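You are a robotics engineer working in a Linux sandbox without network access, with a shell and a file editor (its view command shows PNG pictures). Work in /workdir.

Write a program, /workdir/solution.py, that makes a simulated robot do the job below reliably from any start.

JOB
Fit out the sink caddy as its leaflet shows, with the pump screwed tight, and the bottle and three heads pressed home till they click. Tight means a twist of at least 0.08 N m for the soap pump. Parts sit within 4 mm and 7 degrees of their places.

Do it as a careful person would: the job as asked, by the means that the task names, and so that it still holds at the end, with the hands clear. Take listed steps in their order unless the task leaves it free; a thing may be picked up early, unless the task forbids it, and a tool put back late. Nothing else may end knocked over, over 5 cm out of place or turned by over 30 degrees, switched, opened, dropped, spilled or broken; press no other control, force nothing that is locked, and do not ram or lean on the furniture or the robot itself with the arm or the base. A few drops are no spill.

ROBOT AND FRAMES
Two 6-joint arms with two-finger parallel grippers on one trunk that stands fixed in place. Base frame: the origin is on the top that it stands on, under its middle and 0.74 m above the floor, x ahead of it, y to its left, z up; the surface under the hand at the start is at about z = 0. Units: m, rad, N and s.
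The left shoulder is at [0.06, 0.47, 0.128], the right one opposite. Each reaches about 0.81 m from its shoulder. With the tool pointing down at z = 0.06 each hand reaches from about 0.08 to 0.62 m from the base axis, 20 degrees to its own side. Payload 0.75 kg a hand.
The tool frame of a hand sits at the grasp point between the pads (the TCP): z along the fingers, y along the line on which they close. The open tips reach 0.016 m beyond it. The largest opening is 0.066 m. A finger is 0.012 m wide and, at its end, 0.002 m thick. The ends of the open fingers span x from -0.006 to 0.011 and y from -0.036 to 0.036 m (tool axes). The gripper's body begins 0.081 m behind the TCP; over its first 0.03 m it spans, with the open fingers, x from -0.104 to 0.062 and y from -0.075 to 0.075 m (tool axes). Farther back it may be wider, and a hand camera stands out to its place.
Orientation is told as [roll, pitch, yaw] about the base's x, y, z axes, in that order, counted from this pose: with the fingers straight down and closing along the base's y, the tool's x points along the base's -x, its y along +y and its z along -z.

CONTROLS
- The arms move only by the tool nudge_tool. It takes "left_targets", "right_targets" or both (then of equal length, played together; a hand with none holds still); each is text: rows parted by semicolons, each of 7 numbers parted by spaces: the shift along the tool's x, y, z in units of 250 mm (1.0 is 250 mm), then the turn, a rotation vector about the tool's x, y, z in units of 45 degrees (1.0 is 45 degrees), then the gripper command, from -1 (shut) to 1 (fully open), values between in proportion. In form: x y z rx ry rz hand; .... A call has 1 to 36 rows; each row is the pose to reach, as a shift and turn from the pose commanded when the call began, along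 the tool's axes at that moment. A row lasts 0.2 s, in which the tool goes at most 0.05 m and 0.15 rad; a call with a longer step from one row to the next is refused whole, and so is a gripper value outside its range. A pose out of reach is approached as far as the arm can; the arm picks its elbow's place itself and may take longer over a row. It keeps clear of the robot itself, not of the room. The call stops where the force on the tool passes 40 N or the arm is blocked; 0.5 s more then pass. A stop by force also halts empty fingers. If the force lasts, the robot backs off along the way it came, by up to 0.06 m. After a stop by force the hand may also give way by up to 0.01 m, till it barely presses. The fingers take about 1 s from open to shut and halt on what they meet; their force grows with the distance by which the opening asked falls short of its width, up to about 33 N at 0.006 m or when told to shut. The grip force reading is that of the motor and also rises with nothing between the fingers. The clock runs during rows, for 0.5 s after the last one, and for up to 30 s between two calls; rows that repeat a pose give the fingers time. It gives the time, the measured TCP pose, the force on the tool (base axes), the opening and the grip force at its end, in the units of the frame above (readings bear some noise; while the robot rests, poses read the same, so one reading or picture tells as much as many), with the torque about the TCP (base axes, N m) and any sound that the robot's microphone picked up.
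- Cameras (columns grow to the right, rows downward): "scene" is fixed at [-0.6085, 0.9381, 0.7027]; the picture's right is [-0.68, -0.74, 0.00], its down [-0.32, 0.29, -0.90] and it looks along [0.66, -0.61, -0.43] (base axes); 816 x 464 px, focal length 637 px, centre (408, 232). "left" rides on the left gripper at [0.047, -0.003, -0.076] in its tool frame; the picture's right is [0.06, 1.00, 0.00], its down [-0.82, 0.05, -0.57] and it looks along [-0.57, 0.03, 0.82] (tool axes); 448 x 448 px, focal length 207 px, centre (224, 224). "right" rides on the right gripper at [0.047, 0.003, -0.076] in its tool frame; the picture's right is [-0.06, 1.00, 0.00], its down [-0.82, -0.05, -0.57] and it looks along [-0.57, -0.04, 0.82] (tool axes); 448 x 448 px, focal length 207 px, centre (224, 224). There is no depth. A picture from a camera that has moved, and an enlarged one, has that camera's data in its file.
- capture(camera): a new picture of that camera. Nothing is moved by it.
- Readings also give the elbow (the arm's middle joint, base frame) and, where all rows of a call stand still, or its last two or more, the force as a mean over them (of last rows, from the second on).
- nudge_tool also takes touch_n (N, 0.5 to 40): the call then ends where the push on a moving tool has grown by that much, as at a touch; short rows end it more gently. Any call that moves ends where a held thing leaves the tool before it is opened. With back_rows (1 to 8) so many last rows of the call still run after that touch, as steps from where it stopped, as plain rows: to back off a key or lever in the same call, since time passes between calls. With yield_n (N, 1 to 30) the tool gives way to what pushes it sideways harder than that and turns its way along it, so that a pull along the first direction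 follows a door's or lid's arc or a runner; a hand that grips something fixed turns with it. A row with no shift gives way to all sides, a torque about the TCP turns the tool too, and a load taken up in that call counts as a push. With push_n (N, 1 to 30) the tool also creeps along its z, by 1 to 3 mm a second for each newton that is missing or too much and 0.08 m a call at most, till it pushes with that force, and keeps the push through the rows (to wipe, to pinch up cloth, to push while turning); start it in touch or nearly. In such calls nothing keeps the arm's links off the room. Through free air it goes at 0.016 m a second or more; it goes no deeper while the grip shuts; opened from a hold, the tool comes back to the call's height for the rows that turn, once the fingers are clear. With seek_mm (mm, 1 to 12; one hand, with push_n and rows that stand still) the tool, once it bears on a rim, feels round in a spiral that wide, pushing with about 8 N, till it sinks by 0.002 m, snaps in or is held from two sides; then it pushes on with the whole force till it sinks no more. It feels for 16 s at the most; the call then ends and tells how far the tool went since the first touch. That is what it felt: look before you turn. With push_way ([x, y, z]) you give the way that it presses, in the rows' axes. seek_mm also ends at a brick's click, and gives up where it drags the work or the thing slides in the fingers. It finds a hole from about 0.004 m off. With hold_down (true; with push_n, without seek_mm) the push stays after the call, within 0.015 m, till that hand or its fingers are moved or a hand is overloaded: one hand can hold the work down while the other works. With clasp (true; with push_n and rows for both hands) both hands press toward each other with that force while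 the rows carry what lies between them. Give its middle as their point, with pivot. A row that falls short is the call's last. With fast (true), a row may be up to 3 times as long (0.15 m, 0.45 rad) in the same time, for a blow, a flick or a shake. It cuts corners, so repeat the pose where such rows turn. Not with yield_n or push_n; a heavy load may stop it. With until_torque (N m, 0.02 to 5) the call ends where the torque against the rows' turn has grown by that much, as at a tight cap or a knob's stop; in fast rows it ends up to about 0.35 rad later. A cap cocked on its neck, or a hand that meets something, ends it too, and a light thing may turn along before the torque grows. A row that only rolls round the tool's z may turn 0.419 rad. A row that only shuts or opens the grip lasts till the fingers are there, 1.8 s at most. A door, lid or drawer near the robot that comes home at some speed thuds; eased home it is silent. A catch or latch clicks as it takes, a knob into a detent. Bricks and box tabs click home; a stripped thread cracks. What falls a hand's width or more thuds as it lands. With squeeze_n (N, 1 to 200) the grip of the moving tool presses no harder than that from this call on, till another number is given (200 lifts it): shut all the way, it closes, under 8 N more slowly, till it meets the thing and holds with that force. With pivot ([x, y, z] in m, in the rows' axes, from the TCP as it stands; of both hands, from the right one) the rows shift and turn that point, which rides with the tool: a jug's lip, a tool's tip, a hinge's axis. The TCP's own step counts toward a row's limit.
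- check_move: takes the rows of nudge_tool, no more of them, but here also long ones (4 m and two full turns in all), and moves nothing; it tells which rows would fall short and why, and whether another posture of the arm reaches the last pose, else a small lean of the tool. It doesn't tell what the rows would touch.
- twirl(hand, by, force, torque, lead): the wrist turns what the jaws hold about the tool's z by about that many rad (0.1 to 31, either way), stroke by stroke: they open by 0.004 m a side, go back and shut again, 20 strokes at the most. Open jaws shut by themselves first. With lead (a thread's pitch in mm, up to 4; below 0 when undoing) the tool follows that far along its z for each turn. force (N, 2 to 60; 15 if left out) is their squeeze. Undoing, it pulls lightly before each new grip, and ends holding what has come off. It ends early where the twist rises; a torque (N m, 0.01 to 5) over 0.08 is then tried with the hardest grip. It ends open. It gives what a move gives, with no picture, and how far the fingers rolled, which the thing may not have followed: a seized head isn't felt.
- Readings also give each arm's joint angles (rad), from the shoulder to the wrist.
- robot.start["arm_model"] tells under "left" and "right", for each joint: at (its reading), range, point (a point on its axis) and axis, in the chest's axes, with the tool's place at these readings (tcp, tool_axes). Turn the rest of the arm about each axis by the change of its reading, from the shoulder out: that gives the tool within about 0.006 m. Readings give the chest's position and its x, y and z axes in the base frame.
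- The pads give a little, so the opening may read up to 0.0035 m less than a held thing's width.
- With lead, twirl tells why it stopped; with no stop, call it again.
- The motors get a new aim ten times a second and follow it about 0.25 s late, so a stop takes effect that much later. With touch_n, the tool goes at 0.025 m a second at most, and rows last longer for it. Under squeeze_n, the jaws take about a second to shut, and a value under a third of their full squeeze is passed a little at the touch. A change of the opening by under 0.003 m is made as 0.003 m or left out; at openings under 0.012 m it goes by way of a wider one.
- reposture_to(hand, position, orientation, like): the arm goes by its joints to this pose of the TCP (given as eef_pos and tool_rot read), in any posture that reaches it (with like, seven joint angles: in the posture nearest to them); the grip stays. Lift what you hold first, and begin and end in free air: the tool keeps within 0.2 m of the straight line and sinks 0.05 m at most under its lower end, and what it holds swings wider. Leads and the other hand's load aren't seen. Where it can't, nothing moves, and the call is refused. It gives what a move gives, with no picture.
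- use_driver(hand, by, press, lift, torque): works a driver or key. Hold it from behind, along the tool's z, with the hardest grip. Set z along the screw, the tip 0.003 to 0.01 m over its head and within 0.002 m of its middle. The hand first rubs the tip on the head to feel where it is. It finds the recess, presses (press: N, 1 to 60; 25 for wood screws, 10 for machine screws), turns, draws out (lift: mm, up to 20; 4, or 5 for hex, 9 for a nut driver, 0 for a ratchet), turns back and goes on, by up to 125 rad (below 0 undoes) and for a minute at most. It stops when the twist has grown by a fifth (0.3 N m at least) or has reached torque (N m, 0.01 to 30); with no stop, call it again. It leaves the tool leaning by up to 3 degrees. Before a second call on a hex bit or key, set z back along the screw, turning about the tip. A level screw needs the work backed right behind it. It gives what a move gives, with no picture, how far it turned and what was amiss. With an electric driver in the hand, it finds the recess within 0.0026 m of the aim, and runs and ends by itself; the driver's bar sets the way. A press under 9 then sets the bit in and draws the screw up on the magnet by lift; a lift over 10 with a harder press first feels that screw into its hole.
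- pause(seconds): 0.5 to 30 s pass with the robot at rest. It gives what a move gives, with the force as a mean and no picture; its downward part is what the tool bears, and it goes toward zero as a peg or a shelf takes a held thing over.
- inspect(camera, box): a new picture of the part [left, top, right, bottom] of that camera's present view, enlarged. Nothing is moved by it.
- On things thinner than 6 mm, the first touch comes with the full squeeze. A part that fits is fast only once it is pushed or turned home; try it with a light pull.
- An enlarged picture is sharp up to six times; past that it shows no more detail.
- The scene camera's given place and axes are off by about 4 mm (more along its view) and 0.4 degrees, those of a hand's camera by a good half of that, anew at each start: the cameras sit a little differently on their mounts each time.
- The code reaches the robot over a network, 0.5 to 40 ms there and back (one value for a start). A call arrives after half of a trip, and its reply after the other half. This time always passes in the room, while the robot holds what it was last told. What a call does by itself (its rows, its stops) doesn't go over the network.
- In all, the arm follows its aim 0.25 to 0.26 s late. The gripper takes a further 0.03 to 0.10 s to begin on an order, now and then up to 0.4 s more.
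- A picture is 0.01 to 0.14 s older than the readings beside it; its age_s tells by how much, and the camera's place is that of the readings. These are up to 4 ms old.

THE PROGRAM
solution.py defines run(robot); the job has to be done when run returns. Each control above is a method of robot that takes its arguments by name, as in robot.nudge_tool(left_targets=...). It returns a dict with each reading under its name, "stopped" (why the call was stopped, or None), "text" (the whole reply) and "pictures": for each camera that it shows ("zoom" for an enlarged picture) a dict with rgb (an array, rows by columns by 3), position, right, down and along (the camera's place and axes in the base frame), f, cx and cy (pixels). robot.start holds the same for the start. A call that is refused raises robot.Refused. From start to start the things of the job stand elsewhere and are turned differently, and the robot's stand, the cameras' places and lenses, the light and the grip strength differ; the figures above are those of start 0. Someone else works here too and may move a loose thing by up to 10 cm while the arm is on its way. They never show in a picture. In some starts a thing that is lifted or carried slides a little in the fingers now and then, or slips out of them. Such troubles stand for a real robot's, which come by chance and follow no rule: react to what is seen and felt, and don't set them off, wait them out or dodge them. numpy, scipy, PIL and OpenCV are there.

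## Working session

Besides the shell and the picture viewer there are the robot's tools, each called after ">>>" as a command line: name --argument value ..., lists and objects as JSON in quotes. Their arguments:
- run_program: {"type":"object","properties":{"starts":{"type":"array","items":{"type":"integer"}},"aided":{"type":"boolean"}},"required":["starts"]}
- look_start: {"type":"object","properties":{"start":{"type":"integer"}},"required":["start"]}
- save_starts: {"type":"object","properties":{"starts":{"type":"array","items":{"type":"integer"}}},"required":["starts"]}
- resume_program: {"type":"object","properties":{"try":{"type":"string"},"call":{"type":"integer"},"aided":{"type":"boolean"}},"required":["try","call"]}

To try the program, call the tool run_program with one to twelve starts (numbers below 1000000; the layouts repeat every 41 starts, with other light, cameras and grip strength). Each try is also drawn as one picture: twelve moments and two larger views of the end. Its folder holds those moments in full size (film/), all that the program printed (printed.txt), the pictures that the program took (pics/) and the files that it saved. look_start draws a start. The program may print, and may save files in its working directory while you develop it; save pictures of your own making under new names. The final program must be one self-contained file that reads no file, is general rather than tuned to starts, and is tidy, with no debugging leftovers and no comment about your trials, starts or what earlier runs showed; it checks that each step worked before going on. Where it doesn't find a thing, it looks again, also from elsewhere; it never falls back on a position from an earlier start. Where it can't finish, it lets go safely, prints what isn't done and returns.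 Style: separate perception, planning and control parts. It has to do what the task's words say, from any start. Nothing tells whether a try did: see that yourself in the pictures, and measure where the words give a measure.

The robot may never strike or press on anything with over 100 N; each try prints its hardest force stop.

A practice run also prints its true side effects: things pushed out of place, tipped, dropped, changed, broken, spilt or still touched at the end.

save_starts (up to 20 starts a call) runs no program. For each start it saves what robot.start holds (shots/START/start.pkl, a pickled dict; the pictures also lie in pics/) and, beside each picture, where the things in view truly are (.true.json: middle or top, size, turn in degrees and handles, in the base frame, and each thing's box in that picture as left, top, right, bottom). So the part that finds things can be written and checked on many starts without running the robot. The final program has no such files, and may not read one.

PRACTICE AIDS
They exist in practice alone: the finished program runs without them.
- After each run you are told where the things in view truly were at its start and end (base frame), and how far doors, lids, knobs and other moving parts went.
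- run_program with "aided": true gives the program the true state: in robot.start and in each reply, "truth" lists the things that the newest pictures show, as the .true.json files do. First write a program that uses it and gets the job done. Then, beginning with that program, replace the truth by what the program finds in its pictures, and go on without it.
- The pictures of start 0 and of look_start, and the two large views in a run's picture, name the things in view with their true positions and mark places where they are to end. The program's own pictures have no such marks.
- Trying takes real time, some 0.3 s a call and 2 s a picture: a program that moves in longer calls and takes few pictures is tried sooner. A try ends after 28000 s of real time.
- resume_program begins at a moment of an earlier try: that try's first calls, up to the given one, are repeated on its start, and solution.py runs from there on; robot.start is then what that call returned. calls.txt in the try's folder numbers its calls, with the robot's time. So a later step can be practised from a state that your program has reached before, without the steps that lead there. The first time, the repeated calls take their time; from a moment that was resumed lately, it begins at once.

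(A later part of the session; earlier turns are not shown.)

```bash
cd /workdir; cat dev/src/40_detection.py dev/src/30_vision.py
```

```text
# ======================================================================================
# Perception: finding things by their colours and silhouettes
# ======================================================================================

# Each paint is a line in the space of log(R/G), log(B/G) and log(G), counted from the table's colour.
PAINTS = {"table": ((0, 0, -0.5), (0, 0, 0.4)), "white": ((0.12, 0.1, -0.45), (0.12, 0.1, 0.7)),
          "black": ((0.08, 0.07, -2.5), (0.08, 0.07, -0.85)), "tan": ((0.27, -0.13, -1), (0.24, -0.08, 0.1)),
          "yellow": ((0.2, -0.35, 0.1), (0.38, -1.3, -0.3)), "orange": ((0.48, -0.4, -0.3), (0.7, -1.3, -0.4)),
          "red": ((0.5, 0.08, -0.4), (1.4, 0.08, -1.1)), "pink": ((0.48, 0.28, -0.4), (1.5, 0.92, -1.3)),
          "blue": ((0, 0.38, -0.55), (-0.25, 0.7, -1.1)), "sky": ((0.02, 0.2, 0.1), (-0.3, 0.4, -0.8))}
TABLE, EXPLAINED = 0, len(PAINTS)


def paint_map(view):
    """For each 2 x 2 pixels of the picture the number of the nearest paint."""
    small = cv2.resize(view.rgb.astype(np.float32), None, fx=0.5, fy=0.5, interpolation=cv2.INTER_AREA)
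    red, green, blue = np.moveaxis(np.log(cv2.GaussianBlur(small, (0, 0), 0.5) + 8), -1, 0)
    colour = np.dstack([red - green, blue - green, green])
    table = (2 * green - red - blue > 0.15) & (np.abs(red - blue) < 0.3) & (green > 4)
    colour -= np.median(colour[table], 0) if table.mean() > 0.04 else np.float32([-0.16, -0.08, 4.95])
    scale = np.float32([1, 1, 0.15])
    gaps = []
    for first, last in np.float32(list(PAINTS.values())) * scale:
        offset, run = colour * scale - first, last - first
        gaps.append(length(offset - np.clip(offset @ run / (run @ run), 0, 1)[..., None] * run))
    return np.argmin(gaps, 0).astype(np.uint8)


@lru_cache(None)
def painted_skin(shape, paints):
    """Points on a shape, their normals, and what each paint seen there says for it (-1 to 1)."""
    points, normals = shape.skin(shape.radius / (7 if len(shape.pieces) < 3 else 13))
    merits = np.full((len(shape.pieces), len(PAINTS) + 1), -0.5)
    merits[:, TABLE], merits[:, EXPLAINED] = -1, 0
    for merit, names in zip(merits, itertools.cycle(paints)):
        for rank, name in enumerate(names.split()):
            merit[list(PAINTS).index(name)] = 0.5 if rank else 1
    return points - 1.5 * MM * normals, normals, merits[shape.solids.distance(points).argmin(1)]


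class Scan:
    """The paints in some views. What is explained (the robot, things found) is struck out."""

    def __init__(self, views):
        self.paints = {view: paint_map(view) for view in views}
        self.ground = {}
        for view, paints in self.paints.items():
            rows, columns = np.indices(np.array(paints.shape) // 2).reshape(2, -1)
            rays = view.rays(4 * np.c_[columns, rows] + 1.5)
            self.ground[view] = view.eye + rays * view.eye[2] / np.maximum(-rays[:, 2:], 0.02)
            self.strike_out(view, view.station.robot.hide(self.ground[view], view.eye))

    def strike_out(self, view, covered):
        covered = cv2.dilate(covered.reshape(len(self.paints[view]) // 2, -1).astype(np.uint8), np.ones((2, 2)))
        self.paints[view][np.kron(covered, np.ones((2, 2), np.uint8)) > 0] = EXPLAINED

    def explain(self, shape, T, grow=3 * MM):
        solids = shape.solids.placed(T, grow)
        for view in self.facing(apply(T, shape.centre), shape.radius + grow):
            self.strike_out(view, solids.hide(self.ground[view], view.eye))

    def confine(self, edges):
        """Strikes out all that lies beyond the table."""
        for view, ground in self.ground.items():
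            self.strike_out(view, ~on_the_table(ground, edges))

    def facing(self, point, radius):
        return [view for view in self.paints if view.holds(view.project(point)[0], -radius / view.pixel_size(point))
                and (point - view.eye) @ view.station.pose[:3, 2] > -radius]

    def showing(self, thing):
        return self.facing(apply(thing.pose, thing.shape.centre), thing.shape.radius / 2)

    def at(self, view, pixels, image=None, outside=EXPLAINED):
        image = self.paints[view] if image is None else image
        cells = (np.clip(pixels, 0, view.size - 1) / 2).astype(int)
        return np.where(view.holds(pixels, 0), image[cells[..., 1], cells[..., 0]], outside)

    def table_edges(self):
        """The y of the table's right and left edge."""
        x, y = np.arange(0.17, 0.45, 0.01), np.arange(-0.85, 0.85, 0.005)
        points = np.stack(np.broadcast_arrays(x[:, None], y, 0.0), -1)
        paints = np.concatenate([self.at(view, view.project(points)[0]) for view in self.paints])
        table = np.sum(paints == TABLE, 0) > 0.4 * np.sum(paints != EXPLAINED, 0) + 3
        table = np.convolve(table, np.ones(5), "same") > 2.5
        return min(y[table].min(initial=0), NARROWEST[0]), max(y[table].max(initial=0), NARROWEST[1])

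    def score(self, thing, poses):
        """How much of the pictures speaks for the thing at each of the poses, and how much speaks at all."""
        points, normals, merits = painted_skin(thing.shape, thing.paints)
        placed = apply(poses, points)
        normals = normals @ np.swapaxes(poses[:, :3, :3], 1, 2)
        total, weight = np.zeros((2, len(poses)))
        for view in self.facing(placed[0].mean(0), thing.shape.radius):
            paints = self.at(view, view.project(placed)[0])
            sight = view.eye - placed
            share = np.maximum(np.sum(sight * normals, -1), 0) / np.maximum(length(sight), 0.05) ** 3
            total += np.sum(share * merits[np.arange(len(points)), paints], 1)
            weight += np.sum(share * np.where(paints == EXPLAINED, 0.1 * view.holds(view.project(placed)[0]), 1), 1)
        return total, weight + 1e-9

    def likeness(self, thing, T):
        return np.divide(*self.score(thing, T[None]))[0]

    def seeds(self, thing, piece, height, edges):
        """Places on the table where most views show the main paint of a piece at this height."""
        x, y = np.arange(-0.06, 0.72, 5 * MM), np.arange(*edges, 5 * MM)
        points = np.stack(np.broadcast_arrays(x[:, None], y, height), -1)
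        paint = list(PAINTS).index(thing.paints[piece % len(thing.paints)].split()[0])
        paints = np.array([self.at(view, view.project(points)[0]) for view in self.paints])
        votes = np.float32(np.sum(paints == paint, 0) / (np.sum(paints != EXPLAINED, 0) + 1.0))
        size = thing.shape.solids.radii[piece] / (5 * MM)
        votes = cv2.GaussianBlur(votes, (0, 0), 0.3 * size)
        peaks = np.argwhere((votes == cv2.dilate(votes, np.ones((9, 9)))) & (votes > max(0.05, 0.45 * votes.max())))
        return [points[i, j] for i, j in sorted(peaks, key=lambda peak: -votes[tuple(peak)])[:3]]

    def climb(self, thing, heart, poses):
        """Moves each of the poses to where it scores best; returns the best few with their scores."""
        step = thing.shape.radius / 4
        for keep in (99, 16, 10, 6, 6, 6, 6):
            moves = [shift(*step * way) for way in np.array([(0, 0), (1, 0), (-1, 0), (0, 1), (0, -1)])]
            tries = np.array(moves)[:, None] @ poses
            if keep <= 10:
                turn = [0, 0, 0, 0, 0, 1.2 * step / thing.shape.radius]
                turned = [[nudged(T @ shift(*heart), way * np.array(turn)) @ shift(*-heart) for T in poses] for way in (1, -1)]
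                tries = np.concatenate([tries, turned])
            scores = self.score(thing, tries.reshape(-1, 4, 4))[0].reshape(len(tries), -1)
            order = np.argsort(-scores.max(0))[:keep]
            poses, scores = tries[scores.argmax(0)[order], order], scores.max(0)[order]
            step *= 0.7
        return poses, scores

    def search(self, thing, edges, blockers):
        """The thing's pose on the table, or None."""
        shape, found = thing.shape, []
        piece = int(np.argmax([np.ptp(cloud, axis=0).prod() for cloud in shape.clouds]))
        heart = shape.solids.centres[piece]
        for rest in thing.kind.rests + thing.kind.spills * thing.sought:
            centred = shift(*-apply(rest, heart)[:2]) @ rest
            turned = spin(2, np.arange(0, 360 / thing.kind.repeats(rest), 15) * DEG) @ centred
            for seed in self.seeds(thing, piece, apply(rest, heart)[2], edges):
                poses, scores = self.climb(thing, heart, shift(*seed[:2]) @ turned)
                found.append((scores[0], poses[0]))
        found.sort(key=lambda entry: -entry[0])
        starts = [T for score, T in found[:3] if score > 0.4 * found[0][0]]
        starts += [end_for_end(shape, T) for T in starts if thing.kind.repeats(T) == 1]
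        rated = [self.rate(thing, T, blockers, found[0][0]) for T in starts]
        merit, T = max(rated, key=lambda entry: entry[0], default=(0, None))
        return T if merit else None

    def rate(self, thing, T, blockers, top):
        """Fits a thing near T. Returns how well it fits there (0 if it won't do) and its pose. top is
        the best score of any pose."""
        shape, views = thing.shape, self.facing(apply(T, thing.shape.centre), 0)
        guess = refit(shape, T, views, blockers, 0.15 * shape.radius)
        (score,), (weight,) = self.score(thing, guess.pose[None])
        likeness, centre = score / weight, apply(guess.pose, shape.centre)[None]
        LOG("      candidate", thing.name, centre * 1e3, round(np.degrees(np.arctan2(guess.pose[1, 0], guess.pose[0, 0]))), round(likeness, 2), round(guess.support, 2)) if likeness > 0.25 and guess.support > 0.4 else 0  #DEV
        if likeness < 0.25 or guess.support < 0.4 or any(solids.distance(centre).min() < 0.5 * MM for solids in blockers):
            return 0, T
        telltale = refit(thing.kind.telltale, guess.pose, views, blockers, 1 * MM).support if thing.kind.telltale else 0
        return likeness + guess.support + score / top + telltale, guess.pose


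def on_the_table(points, edges):
    x, y = points[..., 0], points[..., 1]
    return (x > -0.055) & (x < 0.76) & (y > edges[0] + 8 * MM) & (y < edges[1] - 8 * MM)


def end_for_end(shape, T):
    middle = apply(T, shape.centre)
    return shift(*middle) @ spin(2, np.pi) @ shift(*-middle) @ T


def refit(shape, T, views, blockers, reach, loose=None):
    """Fits a shape that rests on the table within reach of T."""
    guess = Guess(shape, T, on_table(reach, reach / shape.radius))
    fit([guess], views, narrowing(reach), blockers, loose)
    return guess


def narrowing(reach):
    return np.geomspace(max(reach, 2.5 * MM), 1.5 * MM, 3 + (reach > 5 * MM))


# ======================================================================================
# Perception: pictures, edges and the fitting of shapes
# ======================================================================================

@dataclass(eq=False)
class Station:
    """A camera standing still, with the state of the robot at that time."""
    camera: str
    joints: dict
    gaps: dict
    pose: np.ndarray = None
    robot: Solids = None


class View:
    """One picture, plain or enlarged, from a station."""

    def __init__(self, station, picture):
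        self.station = station
        self.rgb = np.ascontiguousarray(picture["rgb"][..., :3])
        self.focal = picture["f"]
        self.centre = np.array([picture["cx"], picture["cy"]]) - 0.5
        self.size = np.array(self.rgb.shape[1::-1])

    @property
    def eye(self):
        return self.station.pose[:3, 3]

    def project(self, points, camera=None):
        """Pixel places and depths of points in the base frame."""
        camera = self.station.pose if camera is None else camera
        local = (points - camera[:3, 3]) @ camera[:3, :3]
        depth = np.maximum(local[..., 2], 1e-4)
        return self.centre + self.focal * local[..., :2] / depth[..., None], depth

    def rays(self, pixels):
        local = np.c_[(pixels - self.centre) / self.focal, np.ones(len(pixels))]
        return local @ self.station.pose[:3, :3].T

    def holds(self, pixels, border=3):
        return np.all((pixels >= border) & (pixels <= self.size - 1 - border), axis=-1)

    def shows(self, points, blockers=()):
        """Which points are in the picture and hidden neither by the robot nor by the blockers."""
        seen = self.holds(self.project(points)[0])
        for solids in (self.station.robot, *blockers):
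            seen[seen] = ~solids.hide(points[seen], self.eye)
        return seen

    def pixel_size(self, point):
        return self.project(point)[1] / self.focal

    def contrast(self, blur):
        """Brightness and two colour differences, smoothed."""
        mix = np.array([[0.3, 0.45, 0.25], [0.9, -0.9, 0], [-0.35, -0.35, 0.7]], np.float32)
        return cv2.GaussianBlur(cv2.transform(self.rgb.astype(np.float32), mix), (0, 0), blur)


def lookup(image, pixels, border=cv2.BORDER_CONSTANT):
    """The image's values at pixel places of any array shape."""
    places = pixels.astype(np.float32).reshape(-1, pixels.shape[-2], 2)
    values = [cv2.remap(image, places[i:i + 30000], None, cv2.INTER_LINEAR, borderMode=border)
              for i in range(0, len(places), 30000)]
    return np.concatenate(values).reshape(pixels.shape[:-1] + image.shape[2:])


def edges_near(view, pixels, normals, reach):
    """Up to three edges across each pixel within reach (px): their offsets and merits."""
    step = np.maximum(0.5, reach / 14)
    typical = float(np.median(step))
    stride = max(1.0, typical)
    across = np.arange(-16, 17) * step[:, None]
    sideways = normals[:, None, ::-1] * [-1, 1] * (np.arange(-2, 3) * stride)[:, None]
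    places = pixels[:, None, None] + sideways[:, :, None] + (across[..., None] * normals[:, None])[:, None]
    patch = lookup(view.contrast(max(0.7, 0.7 * typical)), places, cv2.BORDER_REPLICATE)
    profile = patch.mean(1)
    slope = length(profile[:, 2:] - profile[:, :-2]) / (2 * step[:, None])
    skew = length(patch[:, 3:].mean(1) - patch[:, :2].mean(1))[:, 1:-1] / (3 * stride)
    before, here, after = slope[:, :-2], slope[:, 1:-1], slope[:, 2:]
    strength = np.where((here > before) & (here >= after), (here - 1.5 * skew[:, 1:-1]) * stride, 0)
    best = np.argsort(-strength, 1)[:, :3]
    before, here, after, strength = (np.take_along_axis(a, best, 1) for a in (before, here, after, strength))
    peak = 0.5 * (before - after) / np.minimum(before - 2 * here + after, -1e-6)
    strength = np.maximum(strength - 0.8, 0)
    merit = strength / (0.5 * strength + 0.5 * strength[:, :1] + 2.0)
    return (best - 14 + np.clip(peak, -0.5, 0.5)) * step[:, None], merit


def certainty(shift_doubt, turn_doubt, axes=np.eye(3)):
    """The information matrix of a pose with these standard deviations along and about axes."""
    frame = np.kron(np.eye(2), axes)
    doubts = np.r_[np.ones(3) * shift_doubt, np.ones(3) * turn_doubt]
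    return frame @ np.diag(doubts ** -2.0) @ frame.T


def on_table(shift_doubt, turn_doubt):
    return certainty((shift_doubt, shift_doubt, 0.02 * MM), (1e-4, 1e-4, turn_doubt))


@dataclass(eq=False)
class Guess:
    """A shape's pose while it is being fitted. prior tells how sure the first pose is, for
    shifts of the pivot (own frame) and turns about it. Fitting fills in the rest."""
    shape: Shape
    pose: np.ndarray
    prior: np.ndarray
    pivot: np.ndarray = None
    support: float = 0.0
    seen: float = 0.0
    doubt: np.ndarray = None

    def __post_init__(self):
        self.pivot = self.shape.centre if self.pivot is None else np.asarray(self.pivot, float)
        self.first = self.frame  #DEV

    @property
    def frame(self):
        return self.pose @ shift(*self.pivot)

    def spread(self, point):
        """The largest standard deviation of a point (own frame) in any direction."""
        lever = np.c_[np.eye(3), np.cross(np.eye(3), self.pose[:3, :3] @ (point - self.pivot)).T]
        return np.sqrt(np.linalg.eigvalsh(lever @ self.doubt @ lever.T)[-1])


class Match:
    """The edges of one guess in one view, each with the picture's edges near it."""

    def __init__(self, guess, view, blockers, reach):
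        self.guess, self.view = guess, view
        self.spacing = max(2 * MM, 3 * view.pixel_size(guess.frame[:3, 3]), guess.shape.radius / 45)
        points, ways = guess.shape.outline(guess.pose, view.eye, self.spacing)
        seen = view.shows(apply(guess.pose, points), blockers)
        self.points, ways = points[seen], ways[seen]
        if len(self.points):
            self.pixels, depth = view.project(apply(guess.pose, self.points))
            ahead = view.project(apply(guess.pose, self.points + 1e-4 * ways))[0]
            self.normals = unit(ahead - self.pixels)[:, ::-1] * [-1, 1]
            self.scale = depth / view.focal
            self.offsets, self.merits = edges_near(view, self.pixels, self.normals, reach / self.scale)

    def pull(self, width):
        """Per sample: the miss (m), how well it is matched, its standard deviation, the point
        and the direction in which moving the point changes the miss."""
        camera = self.view.station.pose
        points = apply(self.guess.pose, self.points)
        pixels = self.view.project(points)[0]
        misses = (self.offsets - np.sum((pixels - self.pixels) * self.normals, 1)[:, None]) \
            * self.scale[:, None]
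        noise = np.hypot(0.45 * self.scale, 0.25 * MM)
        weights = self.merits * np.exp(-0.5 * (misses / np.maximum(width, 1.2 * noise)[:, None]) ** 2)
        total = weights.sum(1)
        depthwise = -np.sum(self.normals * (pixels - self.view.centre), 1) / self.view.focal
        return (np.sum(weights * misses, 1) / (total + 1e-9), total / (total + 0.12),
                np.maximum(noise, width), points, np.c_[self.normals, depthwise] @ camera[:3, :3].T)


def fit(guesses, views, reaches, blockers=(), loose=None):
    """Moves the guesses, and the stations in loose (station: prior), till the edges agree.
    Each of the reaches is one round with edges sought that far. Returns, per loose station,
    the information that the pictures gave about it."""
    loose = loose or {}
    slots = {item: slice(6 * i, 6 * i + 6) for i, item in enumerate([*guesses, *loose])}
    priors = {**{g: g.prior for g in guesses}, **loose}
    frame = lambda item: item.pose if item in loose else item.frame
    origins = {item: frame(item) for item in slots}
    for reach in reaches:
        solids = {g: g.shape.solids.placed(g.pose, 0.7 * MM) for g in guesses}
        matches = [Match(g, view, [*blockers, *(solids[o] for o in guesses if o is not g)], reach)
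                   for g in guesses for view in views]
        matches = [m for m in matches if len(m.points)]
        for width in reach * np.array([0.5, 0.4, 0.3, 0.25, 0.2]):
            evidence, push = np.zeros((6 * len(slots),) * 2), np.zeros(6 * len(slots))
            for match in matches:
                miss, matched, noise, points, ways = match.pull(width)
                J = np.zeros((len(miss), len(push)))
                for item, sign in ((match.guess, 1), (match.view.station, -1)):
                    if item in slots:
                        J[:, slots[item]] = sign * np.c_[ways, np.cross(points - frame(item)[:3, 3], ways)]
                weighted = J.T * (0.3 * matched / noise ** 2)
                evidence += weighted @ J
                push += weighted @ miss
            total = evidence.copy()
            for item, slot in slots.items():
                total[slot, slot] += priors[item]
                push[slot] -= priors[item] @ twist_between(origins[item], frame(item))
            step = np.linalg.solve(total, push)
            for item, slot in slots.items():
                moved = nudged(frame(item), step[slot])
                item.pose = moved if item in loose else moved @ shift(*-item.pivot)
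    doubt = np.linalg.inv(total)
    for g in guesses:
        marks = [(m.pull(0.5 * MM)[1], m.spacing) for m in matches if m.guess is g]
        g.seen = sum(len(a) * spacing for a, spacing in marks)
        g.support = sum(np.sum(a > 0.5) * spacing for a, spacing in marks) / max(g.seen, 1e-9)
        g.doubt = doubt[slots[g], slots[g]]
    return {station: evidence[slots[station], slots[station]] for station in loose}
```

```bash
cd /workdir; cat dev/src/85_skills.py
```

```text
# ======================================================================================
# Control: picking up, setting down and fitting
# ======================================================================================

THREAD, PITCH, TIGHT = 4 * np.pi, 3 * MM, 0.14
OTHER_ARM = certainty(1 * MM, 0.15 * DEG)
DABS = np.array([(0, 0), (0, 0), (0.8, 0), (-0.8, 0), (0, 0.8), (0, -0.8)]) * MM


def circling(force, turns):
    """Forces for successive rows: steadily downward, with a small part that goes round."""
    angle = np.arange(6 * turns) * 60 * DEG
    sway = min(0.4 * force, 2.0) * np.c_[np.cos(angle), np.sin(angle), 0 * angle]
    return np.vstack([sway, np.zeros((2, 3))]) - force * UP


def upright(tool, axis):
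    """The tool at its height and roll, pointing straight down the vertical through this point."""
    return shift(*axis[:2], tool[2, 3]) @ spin(2, np.arctan2(-tool[1, 0], -tool[0, 0])) @ DOWNWARD


class Fitter(Explorer):
    """The skills of the job. Each raises Trouble when what it sees or feels is not as planned."""

    def view_of(self, hand, shape, T):
        outline = apply(T, shape.centre + 1.15 * (shape.points - shape.centre))
        return [self.rig.close_up(self.rig.station(hand.side), outline)]

    def check(self, guess, name, views):
        SHOW(name, guess, views, self)  #DEV
        if guess.support < 0.55:
            raise Trouble(f"the {name} is not where it was expected")

    def look_at(self, hand, thing, reach):
        """Refines the pose of a thing that rests on the table or stands in another."""
        views = self.view_of(hand, thing.shape, thing.pose)
        guess = self.world.refine(thing, views, self.blockers(thing), reach)
        self.check(guess, thing.name, views)
        self.world.put(thing, guess.pose)

    def load_guess(self, hand, shift_doubt, turn_doubt, slide=0.0, turn=0.0):
        """The part in the hand; it can only slide and turn between the pads."""
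        load, tool = hand.load, hand.tool
        prior = certainty((shift_doubt, 0.5 * MM, shift_doubt), (1.5 * DEG, turn_doubt, 1.5 * DEG), tool[:3, :3])
        T = raised(tool, -slide) @ shift(z=10 * MM) @ spin(1, turn) @ shift(z=-10 * MM) @ load.pose
        return Guess(load.shape, T, prior, apply(inverse(load.pose), 10 * MM * UP))

    def look_at_load(self, hand):
        """Checks that the part is still in the hand and finds how it sits there."""
        part = hand.load.part
        if not hand.holds():
            raise Trouble(f"the {part.name} has slipped out of the fingers")
        views, best = self.view_of(hand, part.shape, hand.tool @ hand.load.pose), None
        for slide, turn in itertools.product((0, 7 * MM, 14 * MM), np.array([0, -12, 12, -25, 25]) * DEG):
            if best is None or best.support < 0.75:
                guess = self.load_guess(hand, 2 * MM, 4 * DEG, slide, turn)
                fit([guess], views, narrowing(6 * MM), self.blockers(part))
                best = guess if best is None or guess.support > best.support + 0.05 else best
        self.check(best, part.name + " in the hand", views)
        hand.load.pose = inverse(hand.tool) @ best.pose

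    def draw_back(self, hand, tool, distance, upward):
        """Takes the hand to the tool pose and back from there, as far as the arm has room."""
        poses = np.array([hand.arm.backed(tool, share * distance, upward) for share in (0, 0.25, 0.5, 0.75, 1)])
        q, room = hand.arm.solve(poses)
        possible = (room > -0.02) & self.space(hand).fits_arm(q, 0)
        self.rig.slide(hand, *poses[:1 + np.argmin(np.r_[possible[1:], False])])

    def close_in(self, hand, part, stance):
        """Takes the open fingers from the hover to both sides of the part."""
        self.rig.slide(hand, hand.arm.backed(part.pose @ stance.hold.tool, 30 * MM, stance.upward))
        self.look_at(hand, part, 3 * MM)
        self.rig.grip(hand, stance.hold.gap)
        self.ease_in(hand, part.pose @ stance.hold.tool, stance.upward)
        if apply(part.pose, part.shape.points)[:, 2].max() < 6 * MM:
            self.touch_table(hand, part.pose @ stance.hold.tool)

    def touch_table(self, hand, tool):
        """Lowers the fingertips from this pose onto the table, to take a flat thing by its edges."""
        for _ in range(2):
            self.rig.bear(hand, raised(tool, -3.5 * MM), tool[:3, 3], np.tile(-1.5 * UP, (3, 1)))
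            LOG("   touch", (hand.tool - tool)[:3, 3] * 1e3, hand.force)  #DEV

    def ease_in(self, hand, tool, upward):
        """Takes the open fingers the last of the way; if they bear on something there, the push is taken off."""
        for distance, rounds in ((18 * MM, 2), (4 * MM, 1), (0, 3)):
            miss = self.rig.ease(hand, hand.arm.backed(tool, distance, upward), rounds, 1 * MM)
        if length(miss) > 2.5 * MM:
            miss = self.rig.ease(hand, tool, 3, 1.5 * MM)
        LOG("   eased in", miss * 1e3, hand.force)  #DEV
        if length(miss) > 5 * MM:
            raise Trouble("the fingers met something on their way in")
        if hand.force[2] > 0.7 * RESISTANCE:
            self.rig.slide(hand, raised(hand.tool, 1.5 * MM))

    def grasp(self, hand, part, hold, T):
        """Shuts the fingers on the part that stands at T."""
        self.rig.pinch(hand, part.kind.soft)
        LOG("   grasp gap", hand.gap)  #DEV
        least = 0.5 * hold.width if part.kind.soft else max(hold.width - 6 * MM, 1 * MM)
        if not least < hand.gap < hold.width + 2 * MM:
            self.rig.grip(hand, hold.gap)
            raise Trouble(f"the fingers did not get hold of the {part.name}")
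        held = inverse(hand.tool) @ T
        held[1, 3] -= apply(held, apply(hold.tool, 10 * MM * UP))[1]
        hand.load = Load(part, hold, held, hand.gap)

    def approach(self, part, stance):
        """Brings a hand's open fingers to both sides of a part; returns the hand."""
        hand = self.rig.hands[stance.side]
        self.go(self.rig.other(hand), PARKED)
        part.pose = stance.place
        self.remap()
        self.go_to(hand, hand.arm.backed(stance.tool, HOVER, stance.upward))
        if part.rider_of is self.world.block:
            self.look_at(hand, part.rider_of, 6 * MM)
        self.look_at(hand, part, 6 * MM)
        self.rig.check_reach(hand, part.pose @ stance.hold.tool)
        self.close_in(hand, part, stance)
        return hand

    def take(self, part, stance):
        hand = self.approach(part, stance)
        self.grasp(hand, part, stance.hold, part.pose)
        part.pose = part.rider_of = part.packed = None
        self.remap()
        return hand

    def pick(self, part, stance):
        depth = part.depth
        hand = self.take(part, stance)
        self.draw_back(hand, raised(hand.tool, depth), 20 * MM, 1)
        self.look_at_load(hand)

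    def tool_for(self, hand, place):
        return hand.arm.within_reach(place @ inverse(hand.load.pose), place[:3, 3], 4 * DEG)

    def let_go(self, hand, stance, carrier, tool):
        """Leaves the part on the carrier (None for the table), centred at this pose of the tool."""
        part = hand.load.part
        part.pose, part.rider_of = tool @ hand.load.pose, carrier
        self.withdraw(hand, stance, tool)

    def withdraw(self, hand, stance, tool):
        """Opens the fingers as wide as there is room, centres them at the tool pose and draws them back."""
        hand.load = None
        gap, wide = stance.hold.gap, min(stance.hold.gap + 12 * MM, OPEN)
        roomy = self.space(hand).with_gap(wide).fits_hand(hand.q[None], 4 * MM)[0]
        self.rig.grip(hand, wide if roomy else gap)
        self.rig.ease(hand, tool, 2, 2 * MM)
        self.draw_back(hand, tool, HOVER, stance.upward)
        self.rig.grip(hand, OPEN)
        self.remap()

    def set_down(self, hand, stance):
        part = hand.load.part
        self.go_to(hand, hand.arm.backed(self.tool_for(hand, raised(stance.place, 8 * MM)), 20 * MM, 1))
        self.look_at_load(hand)
        for height, rounds in ((6 * MM, 1), (2 * MM, 2), (-1.5 * MM, 1)):
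            miss = self.rig.ease(hand, self.tool_for(hand, raised(stance.place, height)), rounds)
        LOG("   set down miss", miss * 1e3, hand.force)  #DEV
        self.let_go(hand, stance, None, hand.tool)
        part.pose = stance.place
        self.look_at(hand, part, 6 * MM)

    def put_away(self, hand):
        """Lowers the load onto open table, however it hangs in the fingers, and lets go."""
        drop = max(apply(hand.load.pose, hand.load.part.shape.points)[:, 2].max(), 17 * MM)
        tools = np.array([shift(*spot[:2], drop + 2 * MM) @ spin(2, yaw * DEG) @ DOWNWARD
                          for spot in open_spots(self.terrain) for yaw in (0, 90, -90)]).reshape(-1, 4, 4)
        q, room = hand.arm.solve(raised(tools, 40 * MM))
        good = (np.minimum(room, hand.arm.solve(tools)[1]) > 0.1) & self.space(hand).allows(q, 15 * MM)
        if not good.any():
            raise Trouble(f"there is no room for the {hand.load.part.name}")
        self.go(hand, q[np.argmax(good)])
        with suppress(Trouble):
            self.rig.slide(hand, tools[np.argmax(good)], touch_n=5)
        self.go(hand, hand.q)
        hand.load = None
        self.rig.grip(hand, OPEN)
        self.draw_back(hand, hand.tool, HOVER, 1)

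    def hand_over(self, giver, giving, taking):
        part, taker = giver.load.part, self.rig.other(giver)
        self.go(taker, PARKED)
        self.go_to(giver, self.tool_for(giver, giving.place))
        self.look_at_load(giver)
        T = giver.tool @ giver.load.pose
        self.go_to(taker, taker.arm.backed(T @ taking.hold.tool, 2 * HOVER, 0))
        for distance, reach in ((HOVER, 5 * MM), (30 * MM, 3 * MM)):
            self.rig.slide(taker, taker.arm.backed(T @ taking.hold.tool, distance, 0))
            views = self.view_of(taker, part.shape, T)
            guess = Guess(part.shape, T, certainty(reach / 2, 1.5 * DEG))
            fit([guess], views, narrowing(reach), self.blockers(part))
            self.check(guess, part.name + " in the other hand", views)
            T = guess.pose
        self.rig.grip(taker, taking.hold.gap)
        self.ease_in(taker, T @ taking.hold.tool, 0)
        self.grasp(taker, part, taking.hold, T)
        self.withdraw(giver, giving, giver.tool)
        self.draw_back(giver, giver.tool, HOVER / 2, 0)
        self.look_at_load(taker)
        self.go(giver, PARKED)

    def watch(self, hand, part, tools):
        """Takes the other hand to where it sees the part's seat, clear of this one at these tool poses."""
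        watcher = self.rig.other(hand)
        points = apply(self.world.seat_of(part), ring(part.entry + 6 * MM, 0.03, count=12))
        centres, radii = arm_balls(hand.arm, np.vstack([hand.q, hand.arm.solve(np.array(tools))[0]]))
        space = Space(watcher.arm, self.terrain, (centres.reshape(-1, 3), np.tile(radii, len(centres)) + 0.025))
        blockers = Solids.joined([POLE.solids, arm_solids(hand.arm, hand.q, hand.gap), *self.blockers()])
        self.go(watcher, best_view(space, watcher.q, points, blockers, (hand.tool @ hand.arm.mount)[:3, 3]))

    def site_views(self, hand, part, T):
        """Both hand cameras' views of the caddy and of the part, which is about at T. If the caddy
        has shifted, the model follows it."""
        caddy = self.world.caddy
        site = np.vstack([apply(place, part.shape.points) for place in (T, self.world.seat_of(part))])
        targets = np.vstack([site + 12 * MM, site - 12 * MM]), apply(caddy.pose, CADDY.points * 1.1)
        stations = [self.rig.station(h.side) for h in (hand, self.rig.other(hand))]
        views = [self.rig.close_up(station, points) for station in stations for points in targets]
        guess = refit(CADDY, caddy.pose, views[1::2], self.blockers(caddy), 9 * MM, {stations[1]: OTHER_ARM})
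        self.check(guess, caddy.name, views[1::2])
        self.world.put(caddy, guess.pose)
        return views

    def fit_site(self, views, part, guess, reach):
        """Fits the part's guess, its parent and the caddy at once, as the first camera's arm reckons them."""
        parent, caddy = part.parent, self.world.caddy
        guesses = {caddy: Guess(CADDY, caddy.pose, certainty((reach, reach, 0.7 * MM), (0.15 * DEG, 0.15 * DEG, 7 * reach)))}
        if parent is not caddy:
            guesses[parent] = Guess(parent.shape, parent.pose, certainty((reach / 2, reach / 2, 1 * MM), 2 * DEG))
        guesses[part] = guess
        fit(list(guesses.values()), views, narrowing(reach), self.blockers(*guesses), {views[-1].station: OTHER_ARM})
        for thing, fitted in guesses.items():
            self.check(fitted, thing.name, views)
        self.world.put(caddy, levelled(guesses[caddy].pose))
        if parent is not caddy:
            self.world.put(parent, guesses[parent].pose)

    def over_seat(self, hand, place):
        """The posture that holds the load a little above its entry, aside from whatever stands close."""
        steps = [spin(2, heading * DEG)[:3, 0] * aside * MM for aside in (0, 4, 8, 12) for heading in range(0, 360, 45)]
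        tools = [self.tool_for(hand, shift(*step) @ raised(place, hand.load.part.entry + 15 * MM)) for step in steps]
        q, room = hand.arm.solve(np.array(tools))
        free = sum(self.space(hand).allows(q, margin) & (room > -0.02) for margin in (4 * MM, 7 * MM))
        return q[np.argmax(free)]

    def offer(self, hand, stance):
        """Brings the held part to just over its seat; returns its pose when seated."""
        part = hand.load.part
        variant = inverse(self.world.seat_of(part)) @ stance.place
        self.go(hand, self.over_seat(hand, stance.place))
        self.look_at_load(hand)
        self.watch(hand, part, [stance.tool, hand.arm.backed(stance.tool, HOVER, stance.upward)])
        guess = self.load_guess(hand, 1.5 * MM, 3 * DEG)
        self.fit_site(self.site_views(hand, part, guess.pose), part, guess, 4 * MM)
        hand.load.pose = inverse(hand.tool) @ guess.pose
        return self.world.seat_of(part) @ variant

    def height_over(self, hand, place):
        return (hand.tool @ hand.load.pose)[2, 3] - place[2, 3]

    def bear_on(self, hand, place, lead, forces):
        """Bears on the mouth of the held part, aimed at the place from lead below where it is. The
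        aim gives way where the caddy guides the part; elsewhere it is steered back to the middle."""
        load, part, height = hand.load, hand.load.part, self.height_over(hand, place)
        mouth = part.kind.mouth * UP
        aside = (apply(hand.tool @ load.pose, mouth) - apply(place, mouth)) * [1, 1, 0]
        if part.parent is self.world.caddy and not part.kind.soft:
            load.trim = aside / 2 * (height < part.entry - 4 * MM)
        else:
            load.trim = np.clip(load.trim - aside / 2, -3 * MM, 3 * MM)
        there = shift(*load.trim) @ raised(place, height - lead)
        end = apply(there, part.shape.centre * UP) - part.shape.centre * UP + mouth
        clicks = self.rig.clicks
        self.rig.bear(hand, self.tool_for(hand, there), end, forces)
        load.clicked |= self.rig.clicks > clicks and self.height_over(hand, place) < 4 * MM
        LOG("   bear", round(-forces[-1][2], 1), (apply(hand.tool @ load.pose, mouth) - apply(place, mouth)) * 1e3, hand.force, hand.gap)  #DEV

    def back_out(self, hand, place):
        part = hand.load.part
        self.rig.slide(hand, self.tool_for(hand, raised(place, part.entry + 15 * MM)), speed=0.04)
        part.rider_of = None
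        raise Stuck(f"the {part.name} does not go in")

    def enter(self, hand, place, rim):
        """Dabs the held part at its opening, whose rim it meets at this height, till it is in."""
        self.rig.ease(hand, self.tool_for(hand, raised(place, rim + 8 * MM)))
        for dab in DABS:
            for height, rounds in ((4 * MM, 5), (0, 1), (-3 * MM, 1)):
                self.rig.ease(hand, self.tool_for(hand, raised(place @ shift(*dab), rim + height)), rounds)
                LOG("   at", round(height * 1e3, 1), ((hand.tool @ hand.load.pose)[:3, 3] - place[:3, 3]) * 1e3, hand.force)  #DEV
            if self.height_over(hand, place) > rim - 2.5 * MM:
                self.bear_on(hand, place, 1.5 * MM, circling(2.5, 2))
            if self.height_over(hand, place) < rim - 2.5 * MM:
                return
        self.back_out(hand, place)

    def sink(self, hand, place):
        """Lets the held part down with a light, circling push till it stops; returns its height."""
        part, height, force, stalls = hand.load.part, self.height_over(hand, place), 2.0, 0
        while stalls < (3 if height > (7 if part.fastening else 2) * MM else 1) and height > -4 * MM and force < 13:
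            sliding = force == 2 and 20 * MM < height < part.entry - 5 * MM
            lead = np.clip(height - 18 * MM, 2 * MM, 7 * MM) if sliding else 1.5 * MM
            self.bear_on(hand, place, lead, circling(force, 1 if sliding else 2))
            sunk, height = height - self.height_over(hand, place), self.height_over(hand, place)
            if sunk > 0.8 * MM:
                force, stalls = max(force - sunk / (2 * MM), 2.0), 0
            else:
                force, stalls = force + 1.5, stalls + (hand.force[2] > 3)
        return height

    def press(self, hand, place):
        """Pushes on the held part, harder and harder, till it clicks."""
        load, force = hand.load, 10
        with suppress(Trouble):
            while not load.clicked and force < 50 and hand.force[2] < 35 and self.height_over(hand, place) > -4 * MM:
                self.bear_on(hand, place, 0, np.array([-force * UP] * 4))
                force += 4
        load.part.fast |= load.clicked

    def push_home(self, hand, place):
        """Takes the held part, which has entered, to its seat."""
        part = hand.load.part
        part.rider_of = part.parent
        if self.sink(hand, place) > 11 * MM and not part.fast:
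            self.back_out(hand, place)
        if part.fastening == "click":
            self.press(hand, place)

    def release(self, hand, stance, place):
        """Takes the push off the held part, which is about at the place, and lets go of it there."""
        part = hand.load.part
        if part.kind.soft:
            self.rig.ease(hand, self.tool_for(hand, raised(place, 0.5 * MM)), 4, 0.8 * MM)
        else:
            self.bear_on(hand, place, 0, np.array([-0.5 * UP] * 3))
        SNAP(self, hand, "down")  #DEV
        self.let_go(hand, stance, part.parent, self.tool_for(hand, raised(place, self.height_over(hand, place))))

    def insert(self, hand, stance):
        """Puts the held part into its seat. A thread is left to meet its mate under the part's own weight."""
        part = hand.load.part
        place = self.offer(hand, stance)
        for rim in sorted({part.entry, part.entry - part.kind.mouth}, reverse=True):
            self.enter(hand, place, rim)
        if part.fastening == "screw":
            self.let_go(hand, stance, part.parent, hand.tool)
        else:
            self.push_home(hand, place)
            self.release(hand, stance, place)

    def reseat(self, part, stance):
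        """Lifts a part that stands in its parent a little, which frees it if it is jammed and lets
        a latch take again, and pushes it home. Returns the hand."""
        place = self.world.nearest_seat(part, stance.place)
        hand = self.take(part, stance)
        if part.fast:
            place = hand.tool @ hand.load.pose
        part.rider_of, height = part.parent, self.height_over(hand, place)
        for lifted_to in np.clip(part.entry - 5 * MM, height, height + np.array([4, 8]) * MM):
            self.rig.ease(hand, self.tool_for(hand, raised(place, lifted_to)), 2, 1 * MM)
        LOG("   lifted", round(self.height_over(hand, place) * 1e3, 1), hand.force)  #DEV
        self.push_home(hand, place)
        self.release(hand, stance, place)
        return hand

    def push(self, part, stance):
        """Presses on a part with the fingertips. Returns the hand."""
        hand = self.approach(part, stance)
        place, part.pose = part.pose, None
        hand.load = Load(part, stance.hold, inverse(stance.hold.tool), hand.gap)
        self.remap()
        self.press(hand, place)
        hand.load, part.pose = None, place
        self.draw_back(hand, hand.tool, HOVER, stance.upward)
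        self.rig.grip(hand, OPEN)
        self.remap()
        return hand

    def turn(self, hand, axis, angle):
        """Turns the hand about the upright axis, bearing down lightly. Returns the twist that it meets."""
        T = upright(hand.tool, axis)
        self.rig.bear(hand, T, T[:3, 3], np.tile(-6 * UP, (int(angle / 0.13) + 3, 1)), hand.arm.sign * angle)
        LOG("   turn", round(angle, 2), hand.tool[:3, 3] * 1e3, hand.force, round(hand.torque[2], 2))  #DEV
        return hand.torque[2]

    def stroke(self, hand, part, axis, end):
        """Turns the gripped part till the wrist's roll is at the end, the part is tight or the
        fingers slip off it. Returns the angle."""
        start, sign = hand.q[5], hand.arm.sign
        twist = [self.turn(hand, axis, angle) for angle in (0, 0, 0.15)][-1]
        while not part.fast and sign * (end - hand.q[5]) > 0.3 and length(hand.tool[:2, 3] - axis[:2]) < 4 * MM:
            before, twist = twist, self.turn(hand, axis, 0.3)
            part.fast = (before + twist) / 2 > TIGHT
        return sign * (hand.q[5] - start)

    def screw(self, part, stance, route):
        """Turns the part down its thread, stroke by stroke, in a grip that slips before the thread
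        can strip. Returns the hand."""
        hand = self.approach(part, stance)
        axis, turned = (part.pose @ stance.hold.tool)[:3, 3], 0.0
        start, end = route.roll_span(hand.side, hand.q)[::int(hand.arm.sign)]
        while not part.fast and turned < 1.5 * THREAD:
            self.rig.grip(hand, stance.hold.gap)
            self.rig.follow(hand, densely([hand.q, np.r_[hand.q[:5], start]], 0.02))
            height = stance.tool[2, 3] - PITCH * min(turned, THREAD) / (2 * np.pi)
            self.rig.ease(hand, upright(raised(hand.tool, height - hand.tool[2, 3]), axis), 3, 1 * MM)
            self.rig.grip(hand, 0, 18 if turned < THREAD + 1 else 26)
            turned += max(self.stroke(hand, part, axis, end), 0.5)
        self.withdraw(hand, stance, upright(hand.tool, axis))
        return hand

    def verify(self, hand, part):
        """Finds out how a part stands in or on its parent."""
        views = self.site_views(hand, part, part.pose)
        guess = self.world.find_over_seat(part, views, self.blockers(part))
        guess = Guess(part.shape, guess.pose, certainty(2 * MM, 3 * DEG))
        self.fit_site(views, part, guess, 4 * MM)
        self.world.put(part, guess.pose)
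        self.remap()
        LOG("   misfit", np.array(self.world.misfit(part)) / [MM, MM, DEG])  #DEV
```

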